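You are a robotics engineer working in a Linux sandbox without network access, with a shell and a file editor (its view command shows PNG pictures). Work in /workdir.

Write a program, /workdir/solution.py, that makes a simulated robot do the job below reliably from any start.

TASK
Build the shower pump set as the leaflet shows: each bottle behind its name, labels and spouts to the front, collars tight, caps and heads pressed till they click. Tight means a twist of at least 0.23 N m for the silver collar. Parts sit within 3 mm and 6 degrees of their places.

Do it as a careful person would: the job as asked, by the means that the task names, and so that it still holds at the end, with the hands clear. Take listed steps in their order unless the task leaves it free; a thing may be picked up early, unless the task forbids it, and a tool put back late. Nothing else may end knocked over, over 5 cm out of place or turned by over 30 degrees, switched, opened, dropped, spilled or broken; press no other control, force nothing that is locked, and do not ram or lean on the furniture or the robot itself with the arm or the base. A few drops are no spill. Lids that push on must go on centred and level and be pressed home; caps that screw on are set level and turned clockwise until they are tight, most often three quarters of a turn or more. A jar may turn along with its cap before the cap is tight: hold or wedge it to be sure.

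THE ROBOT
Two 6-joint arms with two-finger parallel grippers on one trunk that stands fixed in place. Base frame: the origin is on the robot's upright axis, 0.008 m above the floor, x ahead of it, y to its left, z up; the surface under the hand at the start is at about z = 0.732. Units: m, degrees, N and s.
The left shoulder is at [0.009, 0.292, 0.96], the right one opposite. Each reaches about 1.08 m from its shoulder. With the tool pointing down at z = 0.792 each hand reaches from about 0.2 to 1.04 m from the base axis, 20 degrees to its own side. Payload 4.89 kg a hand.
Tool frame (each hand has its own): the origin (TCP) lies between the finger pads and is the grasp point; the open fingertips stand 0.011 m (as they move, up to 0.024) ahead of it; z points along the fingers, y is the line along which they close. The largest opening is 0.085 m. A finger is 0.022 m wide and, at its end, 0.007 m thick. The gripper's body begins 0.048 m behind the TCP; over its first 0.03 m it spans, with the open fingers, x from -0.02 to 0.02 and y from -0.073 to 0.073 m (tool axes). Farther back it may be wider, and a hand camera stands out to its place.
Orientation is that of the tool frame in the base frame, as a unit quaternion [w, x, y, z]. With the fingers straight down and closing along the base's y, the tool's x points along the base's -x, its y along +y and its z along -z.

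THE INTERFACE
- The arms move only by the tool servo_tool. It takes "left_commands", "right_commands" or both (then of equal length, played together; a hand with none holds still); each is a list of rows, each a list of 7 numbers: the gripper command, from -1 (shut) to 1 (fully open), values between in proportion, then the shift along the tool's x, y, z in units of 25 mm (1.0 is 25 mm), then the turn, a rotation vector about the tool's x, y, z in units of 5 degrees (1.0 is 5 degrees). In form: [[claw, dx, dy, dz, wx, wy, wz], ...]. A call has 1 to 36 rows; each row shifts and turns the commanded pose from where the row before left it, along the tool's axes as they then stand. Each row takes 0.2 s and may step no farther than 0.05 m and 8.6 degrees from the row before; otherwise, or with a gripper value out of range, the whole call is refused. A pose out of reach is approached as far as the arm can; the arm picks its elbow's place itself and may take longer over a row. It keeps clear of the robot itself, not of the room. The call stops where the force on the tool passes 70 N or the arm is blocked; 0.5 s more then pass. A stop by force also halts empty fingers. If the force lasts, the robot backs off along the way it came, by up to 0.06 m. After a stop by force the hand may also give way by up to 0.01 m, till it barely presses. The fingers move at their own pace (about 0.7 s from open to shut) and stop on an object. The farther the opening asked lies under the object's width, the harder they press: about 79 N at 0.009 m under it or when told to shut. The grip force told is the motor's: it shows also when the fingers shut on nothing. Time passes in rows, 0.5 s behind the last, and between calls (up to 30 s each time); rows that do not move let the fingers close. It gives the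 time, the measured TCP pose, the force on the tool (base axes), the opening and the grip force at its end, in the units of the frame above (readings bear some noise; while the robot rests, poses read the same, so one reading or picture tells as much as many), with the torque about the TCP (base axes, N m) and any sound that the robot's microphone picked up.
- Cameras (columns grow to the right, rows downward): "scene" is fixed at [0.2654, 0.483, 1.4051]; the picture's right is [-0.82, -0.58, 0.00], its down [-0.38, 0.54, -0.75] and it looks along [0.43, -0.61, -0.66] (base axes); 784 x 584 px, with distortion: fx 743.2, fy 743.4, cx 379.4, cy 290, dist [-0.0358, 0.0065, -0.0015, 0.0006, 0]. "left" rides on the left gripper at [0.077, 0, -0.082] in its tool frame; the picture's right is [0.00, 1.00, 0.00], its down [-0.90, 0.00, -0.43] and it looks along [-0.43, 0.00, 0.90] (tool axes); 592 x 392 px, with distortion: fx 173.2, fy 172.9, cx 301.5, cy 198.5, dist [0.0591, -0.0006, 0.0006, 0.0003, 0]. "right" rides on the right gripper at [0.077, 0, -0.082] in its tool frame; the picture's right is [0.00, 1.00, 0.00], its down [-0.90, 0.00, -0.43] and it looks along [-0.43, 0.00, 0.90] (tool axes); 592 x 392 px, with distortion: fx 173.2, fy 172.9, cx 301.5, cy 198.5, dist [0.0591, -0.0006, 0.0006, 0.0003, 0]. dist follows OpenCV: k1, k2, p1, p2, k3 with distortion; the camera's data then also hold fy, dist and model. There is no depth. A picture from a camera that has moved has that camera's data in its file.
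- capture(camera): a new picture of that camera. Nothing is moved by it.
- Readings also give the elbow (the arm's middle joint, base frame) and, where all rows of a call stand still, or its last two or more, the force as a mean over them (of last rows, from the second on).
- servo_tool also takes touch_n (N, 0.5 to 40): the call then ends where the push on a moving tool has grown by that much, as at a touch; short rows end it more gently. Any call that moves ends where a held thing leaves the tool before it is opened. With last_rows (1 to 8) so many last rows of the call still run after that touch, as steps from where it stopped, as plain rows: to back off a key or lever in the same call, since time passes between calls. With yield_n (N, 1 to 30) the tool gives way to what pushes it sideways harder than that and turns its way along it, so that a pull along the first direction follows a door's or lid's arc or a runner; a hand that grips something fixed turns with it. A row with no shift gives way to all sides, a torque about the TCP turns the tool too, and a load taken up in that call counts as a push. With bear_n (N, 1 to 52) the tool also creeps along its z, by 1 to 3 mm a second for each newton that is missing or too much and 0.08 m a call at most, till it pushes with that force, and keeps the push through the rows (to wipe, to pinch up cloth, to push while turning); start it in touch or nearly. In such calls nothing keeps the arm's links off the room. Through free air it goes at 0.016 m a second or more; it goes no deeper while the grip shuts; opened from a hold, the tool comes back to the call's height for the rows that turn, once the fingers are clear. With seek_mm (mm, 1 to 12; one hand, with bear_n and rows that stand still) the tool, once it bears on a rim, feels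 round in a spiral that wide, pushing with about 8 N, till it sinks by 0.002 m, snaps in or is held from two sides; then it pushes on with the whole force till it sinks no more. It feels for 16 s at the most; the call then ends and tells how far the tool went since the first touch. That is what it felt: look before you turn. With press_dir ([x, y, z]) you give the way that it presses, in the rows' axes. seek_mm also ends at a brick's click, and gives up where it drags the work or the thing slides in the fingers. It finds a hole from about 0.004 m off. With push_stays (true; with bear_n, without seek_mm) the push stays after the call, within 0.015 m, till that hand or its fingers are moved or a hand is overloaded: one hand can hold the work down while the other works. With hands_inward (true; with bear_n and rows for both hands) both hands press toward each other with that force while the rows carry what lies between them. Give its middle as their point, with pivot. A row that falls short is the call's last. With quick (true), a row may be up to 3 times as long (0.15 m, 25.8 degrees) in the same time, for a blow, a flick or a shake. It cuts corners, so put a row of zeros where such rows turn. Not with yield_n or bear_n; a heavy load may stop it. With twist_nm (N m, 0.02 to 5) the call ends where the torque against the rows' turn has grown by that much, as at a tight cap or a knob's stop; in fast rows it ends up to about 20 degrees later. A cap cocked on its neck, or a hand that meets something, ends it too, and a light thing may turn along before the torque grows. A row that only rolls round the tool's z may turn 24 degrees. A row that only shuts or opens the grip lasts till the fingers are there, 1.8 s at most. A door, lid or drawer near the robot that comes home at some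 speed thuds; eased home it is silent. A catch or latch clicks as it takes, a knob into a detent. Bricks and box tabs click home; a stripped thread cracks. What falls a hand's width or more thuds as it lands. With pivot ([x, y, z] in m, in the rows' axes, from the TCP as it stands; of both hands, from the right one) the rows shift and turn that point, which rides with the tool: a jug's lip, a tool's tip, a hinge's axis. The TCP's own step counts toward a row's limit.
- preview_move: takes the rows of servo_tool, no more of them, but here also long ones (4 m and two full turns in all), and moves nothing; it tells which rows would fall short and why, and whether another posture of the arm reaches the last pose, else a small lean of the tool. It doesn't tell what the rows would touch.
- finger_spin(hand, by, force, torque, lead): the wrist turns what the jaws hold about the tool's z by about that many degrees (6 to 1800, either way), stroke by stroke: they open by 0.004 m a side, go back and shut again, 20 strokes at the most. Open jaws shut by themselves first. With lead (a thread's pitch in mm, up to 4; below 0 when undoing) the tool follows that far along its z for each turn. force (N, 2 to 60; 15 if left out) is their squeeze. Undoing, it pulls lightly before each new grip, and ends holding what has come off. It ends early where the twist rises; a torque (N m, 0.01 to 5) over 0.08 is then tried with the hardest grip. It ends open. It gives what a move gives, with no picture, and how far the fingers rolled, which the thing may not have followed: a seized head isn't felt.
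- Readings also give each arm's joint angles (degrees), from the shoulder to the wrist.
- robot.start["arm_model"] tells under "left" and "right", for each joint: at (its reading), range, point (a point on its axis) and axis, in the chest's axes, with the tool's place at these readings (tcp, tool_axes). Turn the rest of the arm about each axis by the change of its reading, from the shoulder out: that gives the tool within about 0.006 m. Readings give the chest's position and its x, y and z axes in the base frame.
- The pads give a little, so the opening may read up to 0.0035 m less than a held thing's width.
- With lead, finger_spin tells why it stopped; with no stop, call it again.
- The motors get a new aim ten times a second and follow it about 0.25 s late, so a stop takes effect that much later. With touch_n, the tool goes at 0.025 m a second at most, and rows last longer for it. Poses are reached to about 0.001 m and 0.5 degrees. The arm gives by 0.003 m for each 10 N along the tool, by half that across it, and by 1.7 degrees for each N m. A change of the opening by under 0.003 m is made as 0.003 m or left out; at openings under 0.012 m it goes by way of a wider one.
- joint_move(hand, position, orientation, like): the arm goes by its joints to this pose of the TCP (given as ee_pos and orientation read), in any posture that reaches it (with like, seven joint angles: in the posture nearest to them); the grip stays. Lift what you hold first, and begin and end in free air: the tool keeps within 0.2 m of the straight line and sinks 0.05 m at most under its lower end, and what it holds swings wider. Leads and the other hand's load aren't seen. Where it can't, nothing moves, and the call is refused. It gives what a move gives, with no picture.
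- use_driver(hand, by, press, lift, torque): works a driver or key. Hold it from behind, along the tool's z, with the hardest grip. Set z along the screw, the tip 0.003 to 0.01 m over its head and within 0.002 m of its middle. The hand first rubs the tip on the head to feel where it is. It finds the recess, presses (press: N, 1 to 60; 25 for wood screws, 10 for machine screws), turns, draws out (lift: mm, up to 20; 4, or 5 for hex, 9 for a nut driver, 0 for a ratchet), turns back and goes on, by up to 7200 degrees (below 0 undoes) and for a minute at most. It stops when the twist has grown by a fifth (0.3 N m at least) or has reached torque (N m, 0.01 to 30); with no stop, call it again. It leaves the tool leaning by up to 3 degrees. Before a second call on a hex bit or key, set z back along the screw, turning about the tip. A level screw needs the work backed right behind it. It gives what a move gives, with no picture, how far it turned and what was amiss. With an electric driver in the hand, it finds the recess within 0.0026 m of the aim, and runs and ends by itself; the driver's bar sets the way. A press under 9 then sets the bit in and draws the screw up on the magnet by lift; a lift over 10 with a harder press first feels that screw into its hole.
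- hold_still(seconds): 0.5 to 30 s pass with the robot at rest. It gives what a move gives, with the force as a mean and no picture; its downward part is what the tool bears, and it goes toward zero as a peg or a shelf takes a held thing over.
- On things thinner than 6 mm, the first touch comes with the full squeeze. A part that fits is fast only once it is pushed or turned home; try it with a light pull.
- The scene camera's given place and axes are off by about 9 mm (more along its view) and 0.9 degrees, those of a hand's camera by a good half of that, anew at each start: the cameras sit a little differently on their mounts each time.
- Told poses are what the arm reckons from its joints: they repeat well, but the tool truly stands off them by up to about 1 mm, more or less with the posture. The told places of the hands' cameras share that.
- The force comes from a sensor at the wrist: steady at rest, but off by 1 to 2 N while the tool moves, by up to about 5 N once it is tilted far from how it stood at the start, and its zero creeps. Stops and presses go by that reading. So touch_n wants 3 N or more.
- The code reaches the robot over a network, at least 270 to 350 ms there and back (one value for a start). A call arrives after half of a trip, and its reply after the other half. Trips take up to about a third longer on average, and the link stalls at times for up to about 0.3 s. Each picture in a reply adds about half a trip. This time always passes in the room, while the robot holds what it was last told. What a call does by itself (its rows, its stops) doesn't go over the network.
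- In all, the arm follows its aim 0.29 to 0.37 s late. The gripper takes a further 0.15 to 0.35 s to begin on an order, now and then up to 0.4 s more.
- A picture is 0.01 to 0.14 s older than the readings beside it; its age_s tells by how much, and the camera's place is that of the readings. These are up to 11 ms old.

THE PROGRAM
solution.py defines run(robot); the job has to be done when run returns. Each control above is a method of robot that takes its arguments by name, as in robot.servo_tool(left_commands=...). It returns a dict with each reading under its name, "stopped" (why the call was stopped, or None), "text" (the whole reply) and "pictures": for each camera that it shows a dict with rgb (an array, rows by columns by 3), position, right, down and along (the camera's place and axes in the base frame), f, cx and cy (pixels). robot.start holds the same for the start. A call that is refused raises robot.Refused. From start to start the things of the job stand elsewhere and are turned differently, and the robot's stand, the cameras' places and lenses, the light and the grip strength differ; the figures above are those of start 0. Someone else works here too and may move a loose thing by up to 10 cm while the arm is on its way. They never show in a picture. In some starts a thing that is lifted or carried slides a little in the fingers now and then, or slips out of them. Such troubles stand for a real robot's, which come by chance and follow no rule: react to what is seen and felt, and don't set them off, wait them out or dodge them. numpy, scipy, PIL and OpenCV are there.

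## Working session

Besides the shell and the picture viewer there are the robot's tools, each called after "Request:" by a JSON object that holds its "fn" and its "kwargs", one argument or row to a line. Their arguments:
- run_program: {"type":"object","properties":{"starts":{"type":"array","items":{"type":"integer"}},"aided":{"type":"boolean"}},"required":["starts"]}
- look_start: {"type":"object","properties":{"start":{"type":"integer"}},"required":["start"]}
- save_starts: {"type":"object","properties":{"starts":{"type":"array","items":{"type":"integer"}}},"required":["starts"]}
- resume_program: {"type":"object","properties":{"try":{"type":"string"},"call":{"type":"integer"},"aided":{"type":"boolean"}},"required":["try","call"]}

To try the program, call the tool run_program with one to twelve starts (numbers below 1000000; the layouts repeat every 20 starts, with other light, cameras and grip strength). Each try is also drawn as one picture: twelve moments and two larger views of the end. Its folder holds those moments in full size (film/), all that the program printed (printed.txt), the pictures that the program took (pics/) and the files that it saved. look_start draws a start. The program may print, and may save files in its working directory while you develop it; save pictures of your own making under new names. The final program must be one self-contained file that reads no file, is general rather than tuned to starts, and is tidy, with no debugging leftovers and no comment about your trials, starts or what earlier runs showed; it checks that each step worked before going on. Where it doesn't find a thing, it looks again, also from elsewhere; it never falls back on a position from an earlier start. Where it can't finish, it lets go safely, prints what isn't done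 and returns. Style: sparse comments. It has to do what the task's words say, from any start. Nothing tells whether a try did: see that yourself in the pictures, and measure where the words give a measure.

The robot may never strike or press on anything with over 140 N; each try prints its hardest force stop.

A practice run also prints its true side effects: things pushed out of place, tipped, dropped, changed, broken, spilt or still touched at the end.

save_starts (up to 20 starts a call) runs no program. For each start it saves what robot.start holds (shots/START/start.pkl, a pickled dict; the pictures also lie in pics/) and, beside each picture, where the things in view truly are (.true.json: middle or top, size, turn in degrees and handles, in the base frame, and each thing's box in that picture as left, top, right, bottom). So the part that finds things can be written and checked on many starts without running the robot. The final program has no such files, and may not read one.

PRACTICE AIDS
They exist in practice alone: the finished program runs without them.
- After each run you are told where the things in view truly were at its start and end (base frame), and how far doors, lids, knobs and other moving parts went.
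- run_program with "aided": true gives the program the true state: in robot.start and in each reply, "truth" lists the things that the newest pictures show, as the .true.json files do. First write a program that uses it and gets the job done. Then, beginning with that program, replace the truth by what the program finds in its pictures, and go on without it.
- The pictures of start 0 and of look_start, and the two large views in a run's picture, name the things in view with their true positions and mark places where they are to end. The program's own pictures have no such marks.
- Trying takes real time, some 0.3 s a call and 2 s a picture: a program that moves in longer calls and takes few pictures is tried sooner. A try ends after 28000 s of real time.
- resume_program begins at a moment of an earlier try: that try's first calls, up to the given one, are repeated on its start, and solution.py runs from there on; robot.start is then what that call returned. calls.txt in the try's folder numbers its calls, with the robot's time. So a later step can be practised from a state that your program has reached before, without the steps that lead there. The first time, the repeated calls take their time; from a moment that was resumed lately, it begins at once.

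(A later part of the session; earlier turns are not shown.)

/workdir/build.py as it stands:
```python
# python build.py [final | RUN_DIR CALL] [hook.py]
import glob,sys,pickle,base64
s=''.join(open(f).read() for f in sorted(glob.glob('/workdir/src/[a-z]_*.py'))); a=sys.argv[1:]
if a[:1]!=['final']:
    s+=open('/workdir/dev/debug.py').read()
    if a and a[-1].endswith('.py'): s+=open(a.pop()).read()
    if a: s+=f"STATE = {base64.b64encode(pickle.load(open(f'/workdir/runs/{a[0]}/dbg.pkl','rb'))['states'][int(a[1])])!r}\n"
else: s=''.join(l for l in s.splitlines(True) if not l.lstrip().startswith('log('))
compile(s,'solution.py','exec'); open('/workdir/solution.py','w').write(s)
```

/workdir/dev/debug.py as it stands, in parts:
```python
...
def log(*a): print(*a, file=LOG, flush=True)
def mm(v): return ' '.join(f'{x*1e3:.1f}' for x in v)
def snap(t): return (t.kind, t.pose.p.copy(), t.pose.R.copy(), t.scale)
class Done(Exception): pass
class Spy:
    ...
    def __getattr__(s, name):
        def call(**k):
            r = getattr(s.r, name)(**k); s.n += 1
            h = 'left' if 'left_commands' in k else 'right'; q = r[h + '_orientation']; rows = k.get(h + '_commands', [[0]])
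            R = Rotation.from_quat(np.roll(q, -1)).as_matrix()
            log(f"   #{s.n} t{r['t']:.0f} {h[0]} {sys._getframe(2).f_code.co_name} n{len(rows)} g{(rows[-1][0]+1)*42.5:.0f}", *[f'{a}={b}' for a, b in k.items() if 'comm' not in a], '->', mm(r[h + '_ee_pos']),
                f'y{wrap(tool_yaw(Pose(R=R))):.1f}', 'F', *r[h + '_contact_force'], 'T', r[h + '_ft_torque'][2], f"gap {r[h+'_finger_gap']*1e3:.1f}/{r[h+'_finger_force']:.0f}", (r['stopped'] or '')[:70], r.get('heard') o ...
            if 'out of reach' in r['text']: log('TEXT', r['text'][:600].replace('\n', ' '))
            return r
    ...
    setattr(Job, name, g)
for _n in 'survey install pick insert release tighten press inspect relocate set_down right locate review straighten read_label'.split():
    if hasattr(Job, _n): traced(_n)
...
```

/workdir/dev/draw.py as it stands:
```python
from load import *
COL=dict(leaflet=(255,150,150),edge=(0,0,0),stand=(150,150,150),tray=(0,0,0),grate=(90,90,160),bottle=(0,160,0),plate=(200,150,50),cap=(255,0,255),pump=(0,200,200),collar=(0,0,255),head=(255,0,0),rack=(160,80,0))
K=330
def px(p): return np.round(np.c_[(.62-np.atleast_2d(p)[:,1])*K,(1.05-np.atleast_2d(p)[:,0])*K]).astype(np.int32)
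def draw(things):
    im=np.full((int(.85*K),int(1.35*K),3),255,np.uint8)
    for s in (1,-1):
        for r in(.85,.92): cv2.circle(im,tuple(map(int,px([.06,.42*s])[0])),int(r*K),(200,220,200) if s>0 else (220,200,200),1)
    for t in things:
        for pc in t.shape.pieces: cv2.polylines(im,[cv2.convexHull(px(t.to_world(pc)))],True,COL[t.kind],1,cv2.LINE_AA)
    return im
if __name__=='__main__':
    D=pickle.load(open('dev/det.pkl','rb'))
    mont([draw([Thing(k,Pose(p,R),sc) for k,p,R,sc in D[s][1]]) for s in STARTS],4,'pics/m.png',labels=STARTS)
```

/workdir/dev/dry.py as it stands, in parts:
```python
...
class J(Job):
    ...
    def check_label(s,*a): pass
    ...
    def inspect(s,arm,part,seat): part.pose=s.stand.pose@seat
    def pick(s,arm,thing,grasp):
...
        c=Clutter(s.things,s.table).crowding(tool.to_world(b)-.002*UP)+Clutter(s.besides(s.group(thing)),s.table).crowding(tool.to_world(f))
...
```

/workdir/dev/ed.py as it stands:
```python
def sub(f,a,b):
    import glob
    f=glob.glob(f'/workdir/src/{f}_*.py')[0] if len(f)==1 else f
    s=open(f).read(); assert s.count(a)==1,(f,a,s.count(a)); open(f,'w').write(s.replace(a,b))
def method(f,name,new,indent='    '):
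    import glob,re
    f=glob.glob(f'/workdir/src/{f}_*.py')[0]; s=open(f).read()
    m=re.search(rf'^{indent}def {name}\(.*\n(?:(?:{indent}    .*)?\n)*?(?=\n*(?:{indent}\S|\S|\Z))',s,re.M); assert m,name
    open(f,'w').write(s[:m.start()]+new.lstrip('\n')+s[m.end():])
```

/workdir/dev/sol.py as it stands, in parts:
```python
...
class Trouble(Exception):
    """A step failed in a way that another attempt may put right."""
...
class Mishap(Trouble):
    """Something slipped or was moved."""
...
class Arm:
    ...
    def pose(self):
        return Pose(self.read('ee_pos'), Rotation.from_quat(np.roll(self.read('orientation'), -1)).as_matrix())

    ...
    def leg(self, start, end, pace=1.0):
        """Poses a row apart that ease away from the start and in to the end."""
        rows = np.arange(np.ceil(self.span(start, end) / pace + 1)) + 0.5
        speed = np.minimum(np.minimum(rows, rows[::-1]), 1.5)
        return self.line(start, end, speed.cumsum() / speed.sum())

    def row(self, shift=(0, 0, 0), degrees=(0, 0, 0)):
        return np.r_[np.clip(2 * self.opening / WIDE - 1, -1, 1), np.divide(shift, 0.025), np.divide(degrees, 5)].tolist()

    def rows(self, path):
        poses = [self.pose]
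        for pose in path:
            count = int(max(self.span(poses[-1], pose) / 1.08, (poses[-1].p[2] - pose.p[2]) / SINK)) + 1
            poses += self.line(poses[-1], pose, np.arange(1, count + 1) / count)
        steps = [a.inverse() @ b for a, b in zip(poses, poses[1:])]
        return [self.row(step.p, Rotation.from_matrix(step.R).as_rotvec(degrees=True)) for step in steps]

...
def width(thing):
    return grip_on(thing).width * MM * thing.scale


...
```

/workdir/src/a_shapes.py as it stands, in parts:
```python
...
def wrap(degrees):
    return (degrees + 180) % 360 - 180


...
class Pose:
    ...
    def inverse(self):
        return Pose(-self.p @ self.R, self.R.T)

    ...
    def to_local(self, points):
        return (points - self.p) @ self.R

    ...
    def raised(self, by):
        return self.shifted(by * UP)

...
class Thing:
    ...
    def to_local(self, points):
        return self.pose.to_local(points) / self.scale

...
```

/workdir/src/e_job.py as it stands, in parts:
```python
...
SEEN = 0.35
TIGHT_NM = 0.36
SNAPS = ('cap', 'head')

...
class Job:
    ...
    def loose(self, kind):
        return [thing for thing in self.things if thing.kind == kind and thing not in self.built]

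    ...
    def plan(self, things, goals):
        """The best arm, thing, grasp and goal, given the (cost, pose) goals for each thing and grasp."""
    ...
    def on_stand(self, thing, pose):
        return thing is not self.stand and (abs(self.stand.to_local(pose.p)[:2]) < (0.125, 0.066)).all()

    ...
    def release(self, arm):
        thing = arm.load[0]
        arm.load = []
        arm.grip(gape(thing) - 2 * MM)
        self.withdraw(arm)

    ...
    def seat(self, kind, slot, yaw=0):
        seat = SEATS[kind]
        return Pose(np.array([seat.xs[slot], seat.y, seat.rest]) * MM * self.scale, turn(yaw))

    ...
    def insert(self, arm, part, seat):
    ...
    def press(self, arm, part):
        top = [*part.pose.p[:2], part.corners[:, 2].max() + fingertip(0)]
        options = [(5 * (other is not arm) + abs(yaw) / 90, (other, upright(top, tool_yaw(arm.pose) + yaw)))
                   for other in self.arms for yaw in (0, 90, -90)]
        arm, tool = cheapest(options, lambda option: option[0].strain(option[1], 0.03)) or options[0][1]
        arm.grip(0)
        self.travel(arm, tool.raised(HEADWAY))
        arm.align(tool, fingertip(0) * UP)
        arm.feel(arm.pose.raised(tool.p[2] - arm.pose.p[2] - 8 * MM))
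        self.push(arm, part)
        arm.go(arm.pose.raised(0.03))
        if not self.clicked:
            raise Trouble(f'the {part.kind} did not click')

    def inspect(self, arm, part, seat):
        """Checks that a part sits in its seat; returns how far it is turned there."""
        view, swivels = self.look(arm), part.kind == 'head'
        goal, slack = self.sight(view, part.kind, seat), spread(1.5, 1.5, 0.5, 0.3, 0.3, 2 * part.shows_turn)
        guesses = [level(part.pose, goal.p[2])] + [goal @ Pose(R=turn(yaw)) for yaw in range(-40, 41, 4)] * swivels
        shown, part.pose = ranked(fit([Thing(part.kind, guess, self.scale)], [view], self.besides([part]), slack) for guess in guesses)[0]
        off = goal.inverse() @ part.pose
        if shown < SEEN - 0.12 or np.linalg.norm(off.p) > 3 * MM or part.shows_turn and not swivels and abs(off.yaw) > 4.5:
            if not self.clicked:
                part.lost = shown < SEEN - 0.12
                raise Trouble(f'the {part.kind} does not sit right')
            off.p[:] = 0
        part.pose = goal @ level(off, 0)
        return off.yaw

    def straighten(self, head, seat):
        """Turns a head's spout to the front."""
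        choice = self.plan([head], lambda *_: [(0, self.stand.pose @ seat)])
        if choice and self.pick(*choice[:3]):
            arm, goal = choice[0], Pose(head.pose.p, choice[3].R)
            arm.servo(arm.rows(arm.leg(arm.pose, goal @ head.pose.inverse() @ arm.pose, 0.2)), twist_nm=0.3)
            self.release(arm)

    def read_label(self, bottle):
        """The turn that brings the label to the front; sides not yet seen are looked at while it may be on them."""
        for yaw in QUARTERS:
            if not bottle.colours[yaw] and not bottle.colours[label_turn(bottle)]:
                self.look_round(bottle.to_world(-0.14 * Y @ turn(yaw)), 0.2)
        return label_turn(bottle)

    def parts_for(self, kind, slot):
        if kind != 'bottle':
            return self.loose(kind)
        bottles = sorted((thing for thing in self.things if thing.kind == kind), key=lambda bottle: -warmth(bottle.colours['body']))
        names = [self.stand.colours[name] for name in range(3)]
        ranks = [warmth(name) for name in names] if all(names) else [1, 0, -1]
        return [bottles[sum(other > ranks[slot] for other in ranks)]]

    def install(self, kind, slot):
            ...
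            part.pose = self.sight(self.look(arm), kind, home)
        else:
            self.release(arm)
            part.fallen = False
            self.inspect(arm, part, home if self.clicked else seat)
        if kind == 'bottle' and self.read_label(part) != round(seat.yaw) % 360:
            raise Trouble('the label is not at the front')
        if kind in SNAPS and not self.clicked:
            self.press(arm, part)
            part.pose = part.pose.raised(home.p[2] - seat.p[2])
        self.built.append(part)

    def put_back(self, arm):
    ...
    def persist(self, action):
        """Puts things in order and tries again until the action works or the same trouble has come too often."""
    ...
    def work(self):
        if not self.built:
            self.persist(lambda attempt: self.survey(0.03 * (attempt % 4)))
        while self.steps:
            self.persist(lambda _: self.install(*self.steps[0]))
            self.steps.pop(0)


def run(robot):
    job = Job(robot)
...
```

```bash
cd /workdir && cat > /tmp/e4.py <<'EOF'
import sys; sys.path.insert(0,'/workdir/dev')
from ed import *
sub('e',"""        if kind != 'bottle':
            return self.loose(kind)
""","""        if kind != 'bottle':
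            return [part for part in self.loose(kind) if self.on_stand(part, part.pose)] or self.loose(kind)
""")
method('e','straighten','''
    def straighten(self, head, seat):
        """Turns a head that has clicked until its spout points to the front."""
        for _ in range(3):
            choice = self.plan([head], lambda *_: [(0, self.stand.pose @ seat)])
            if choice and self.pick(*choice[:3]):
                arm, goal = choice[0], Pose(head.pose.p, choice[3].R)
                try:
                    arm.servo(arm.rows(arm.leg(arm.pose, goal @ head.pose.inverse() @ arm.pose, 0.2)), twist_nm=0.3)
                finally:
                    self.release(arm)
                if abs(self.inspect(arm, head, seat)) < ASKEW:
                    return
        print('Not done: a spout does not point to the front.')
''')
sub('e',"TIGHT_NM = 0.36\n","ASKEW = 3.5\nTIGHT_NM = 0.36\n")
sub('e',"and abs(off.yaw) > 4.5:","and abs(off.yaw) > ASKEW + 1:")
sub('e',"""            raise Trouble(f'the {part.kind} did not click')
""","""            raise Trouble(f'the {part.kind} did not click')
        return arm
""")
sub('e',"""            self.press(arm, part)
            part.pose = part.pose.raised(home.p[2] - seat.p[2])
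        self.built.append(part)
""","""            self.inspect(self.press(arm, part), part, home)
        if kind == 'head' and abs(wrap(part.pose.yaw - self.stand.pose.yaw)) > ASKEW:
            self.persist(lambda _: self.straighten(part, home))
        self.built.append(part)
""")
EOF
python /tmp/e4.py && cat > dev/h_slip.py <<'EOF'
FIRSTS=(0,2,2,5,6,6,8,8,11,14); CHANCE=.4; SPAN=(3,42)
def HOOK(s):
    global JOB, RNG, FIRST
    JOB=s; RNG=np.random.default_rng(int(abs(sum(s.readings['left_ee_pos'])+sum(s.readings['right_ee_pos']))*1e5)+int(np.asarray(s.robot.start['pictures']['scene']['rgb']).sum() if s.robot.start.get('pictures',{}).get('scene') else 0)); FIRST=RNG.choice(FIRSTS); log('FIRST',FIRST)
_servo=Arm.servo
def servo(a,rows,**lim):
    if not a.load: a.left=None
    elif getattr(a,'left',None) is None: a.left=int(RNG.integers(*SPAN)) if RNG.random()<CHANCE and 17-len(JOB.steps)>=FIRST else 10**6
    if a.load and sys._getframe(1).f_code.co_name in ('travel','go','feel'):
        if a.left<len(rows):
            k=a.left; keep=a.opening; a.opening=width(a.load[0])+.005; g=a.row()[0]; t=a.load[0]
            try: _servo(a,rows[:k]+[[g]+r[1:] for r in rows[k:k+3]],**lim)
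            finally: log('DROP',t.kind,mm(t.pose.p),'rel',mm(JOB.stand.to_local(t.pose.p)))
            t.lost,a.load=True,[]
            raise Mishap('the part slipped out')
        a.left-=len(rows)
    return _servo(a,rows,**lim)
Arm.servo=servo
EOF
sed -i 's/{sys._getframe(2).f_code.co_name}/{next(n for k in (2, 3, 4) if (n := sys._getframe(k).f_code.co_name) != SERVO)}/; s/^class Done/SERVO = "servo"\nclass Done/' dev/debug.py; cat dev/dry.py
```

```text
from load import *
from draw import draw
import traceback
D=pickle.load(open('dev/det.pkl','rb'))
START=pickle.load(open('shots/0/start.pkl','rb')); START.pop('pictures')
try: EDGES=pickle.load(open('dev/edges.pkl','rb'))
except Exception:
    EDGES={}
    for s in STARTS:
        V,M=views(pics(s)[:12],D[s][0]); z=D[s][2]
        a=straight_edge(V,(0.78,1.12,-0.65,0.55),z,np.arange(1,1.21,.05)); b=straight_edge(V,(0.2,0.55,-0.55,0.55),z,[1.6])
        EDGES[s]=[(c[0].p,c[0].R,c[1]) for c in(a,b)]
    pickle.dump(EDGES,open('dev/edges.pkl','wb'))
class Fake:
    class Refused(Exception): pass
    def __init__(s): s.start=dict(START); s.r=dict(START); s.t=0; s.calls=0; s.turned=0; s.roll={}; s.notes=[]
    def servo_tool(s,left_commands=None,right_commands=None,**kw):
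        s.calls+=1; s.r.update(stopped=None,text='',heard='snap' if kw.get('bear_n',0)>30 else None)
        for arm,rows in zip(s.job.arms,(left_commands,right_commands)):
            if not rows: continue
            assert len(rows)<=36; P=arm.pose; h=arm.name
            for r in rows:
                r=np.array(r); a=np.linalg.norm(r[4:])*5
                assert np.linalg.norm(r[1:4])<=2 and (a<=8.6 or a<=24 and not r[1:6].any()),r
                P=P.nudged(np.r_[r[1:4]*.025,np.radians(r[4:]*5)]); hr,_,roll=arm.posture(P)
                assert P.p[2]>s.job.table+.005,'below the table'
                if hr<-.035 or abs(roll)>173: s.notes.append(f'!{h} hr {hr:.3f} roll {roll:.0f}')
                if 'twist_nm' in kw:
                    s.turned+=a; P=P.raised(-a/360*.003)
                    if s.turned>1175: s.r['stopped']='torque'; s.turned=0; break
            if 'bear_n' in kw and 'twist_nm' in kw: P=P.raised(-.003)
            s.r[h+'_ft_torque']=[0,0,.4*(kw.get('bear_n')==10 and 'twist_nm' not in kw)]
            s.r[h+'_ee_pos']=P.p; s.r[h+'_orientation']=np.roll(Rotation.from_matrix(P.R).as_quat(),1)
            g=(r[0]+1)/2*.085; w=s.width; s.r[h+'_finger_gap']=max(g,w) if w else g; s.r[h+'_finger_force']=20*(g<w)
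        s.t+=len(rows or left_commands)*.2+.9; return dict(s.r)
class J(Job):
    def look(s,arm): return None
    def push(s,*a): s.readings['sounds'].append('snap'); return True
    def check_label(s,*a): pass
    def track(s,*a): return True
    def inspect(s,arm,part,seat): part.pose=s.stand.pose@seat
    def pick(s,arm,thing,grasp):
        s.robot.width=width(thing); tool=thing.pose@grasp; f,b=hand_points(gape(thing))
        c=Clutter(s.things,s.table).crowding(tool.to_world(b)-.002*UP)+Clutter(s.besides(s.group(thing)),s.table).crowding(tool.to_world(f))
        s.robot.notes.append(f'{thing.kind[:3]}{arm.name[0].upper()}{"*"*thing.fallen}{round(180-tool.tilt) or ""}'+(f'({c:.0f})' if c>3 else '')); return super().pick(arm,thing,grasp)
sol.fit=lambda g,*a:(1,g[0].pose); sol.Arm.look=lambda s:None
def one(s):
    t0=time.time(); R=Fake(); R.width=0; j=R.job=J(R); j.table=D[s][2]; (lp,lR,ls),(ep,eR,_)=EDGES[s]
    j.things=[Thing('leaflet',Pose(lp,lR),ls)]+[Thing(k,Pose(p,Q),c) for k,p,Q,c in D[s][1]]; j.edge=Pose(ep,eR)
    if s==28: j.things[-1].pose.p[:2]=.67,.33
    j.stand=j.things[1]; j.built=[j.stand]; j.scale=j.stand.scale; rack,=j.loose('rack')
    j.things+=[Thing('pump',Pose(rack.to_world(np.array([x,0,RACK_TOP])*MM),rack.pose.R),j.scale) for x in RACK_X]
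    for k,b in enumerate(j.loose('bottle')): b.colours['body']=[k]
    a=draw(j.things)
    try: j.work()
    except Exception: traceback.print_exc()
    print(s,' '.join(R.notes),f'| sim {R.t:.0f}s calls {R.calls} cpu {time.time()-t0:.0f}',flush=True)
    return np.minimum(a//4+191,draw(j.things+[Thing('edge',j.edge,3)]))
if __name__=='__main__':
    import multiprocessing as mp; cv2.setNumThreads(1); S=[int(a) for a in sys.argv[1:]] or STARTS
    mont(mp.Pool(2).map(one,S,1),4,'pics/m.png',.8,labels=S)
```

```bash
cd /workdir && cat > /tmp/e5.py <<'EOF'
import sys; sys.path.insert(0,'/workdir/dev')
from ed import *
method('e','straighten','''
    def straighten(self, head):
        """Turns a head that has clicked until its spout points to the front."""
        goal = Pose(head.pose.p, self.stand.pose.R)
        if abs(wrap(head.pose.yaw - goal.yaw)) < ASKEW:
            return
        choice = self.plan([head], lambda *_: [(0, goal)])
        if choice and self.pick(*choice[:3]):
            arm, tool = choice[0], Pose(head.pose.p, goal.R) @ head.pose.inverse() @ choice[0].pose
            try:
                arm.servo(arm.rows(arm.leg(arm.pose, tool, 0.2)), twist_nm=0.3)
            finally:
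                self.release(arm)
            if abs(self.inspect(arm, head, self.stand.pose.inverse() @ goal)) < ASKEW:
                return
        raise Trouble('a spout does not point to the front')
''')
sub('e',"""        if kind == 'head' and abs(wrap(part.pose.yaw - self.stand.pose.yaw)) > ASKEW:
            self.persist(lambda _: self.straighten(part, home))
""","")
sub('e',"""            self.steps.pop(0)
""","""            self.steps.pop(0)
        for head in self.built[-3:]:
            self.persist(lambda _: self.straighten(head))
""")
d='/workdir/dev/dry.py'
sub(d,"    def check_label(s,*a): pass\n","    def read_label(s,b): return 0\n")
sub(d,"b.colours['body']=[k]","b.colours['body']=[np.array([k,0,0])]")
EOF
python /tmp/e5.py && OMP_NUM_THREADS=1 python dev/dry.py 20 21 && python build.py dev/h_slip.py && python - <<'EOF'
import pickle; d=pickle.load(open('/workdir/shots/0/start.pkl','rb')); print(d['pictures'].keys())
EOF
```

```text
21 traL graR staL10 botL botL botL plaL10 capL capR pumR10 pumR10 pumR10 colL colL colL heaR heaR heaR | sim 761s calls 261 cpu 27
20 traL graL staL botL botL botL plaL capL capR pumR pumR pumR colL colL colL heaR heaR heaR | sim 746s calls 256 cpu 28
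dict_keys(['scene', 'right', 'left'])
```

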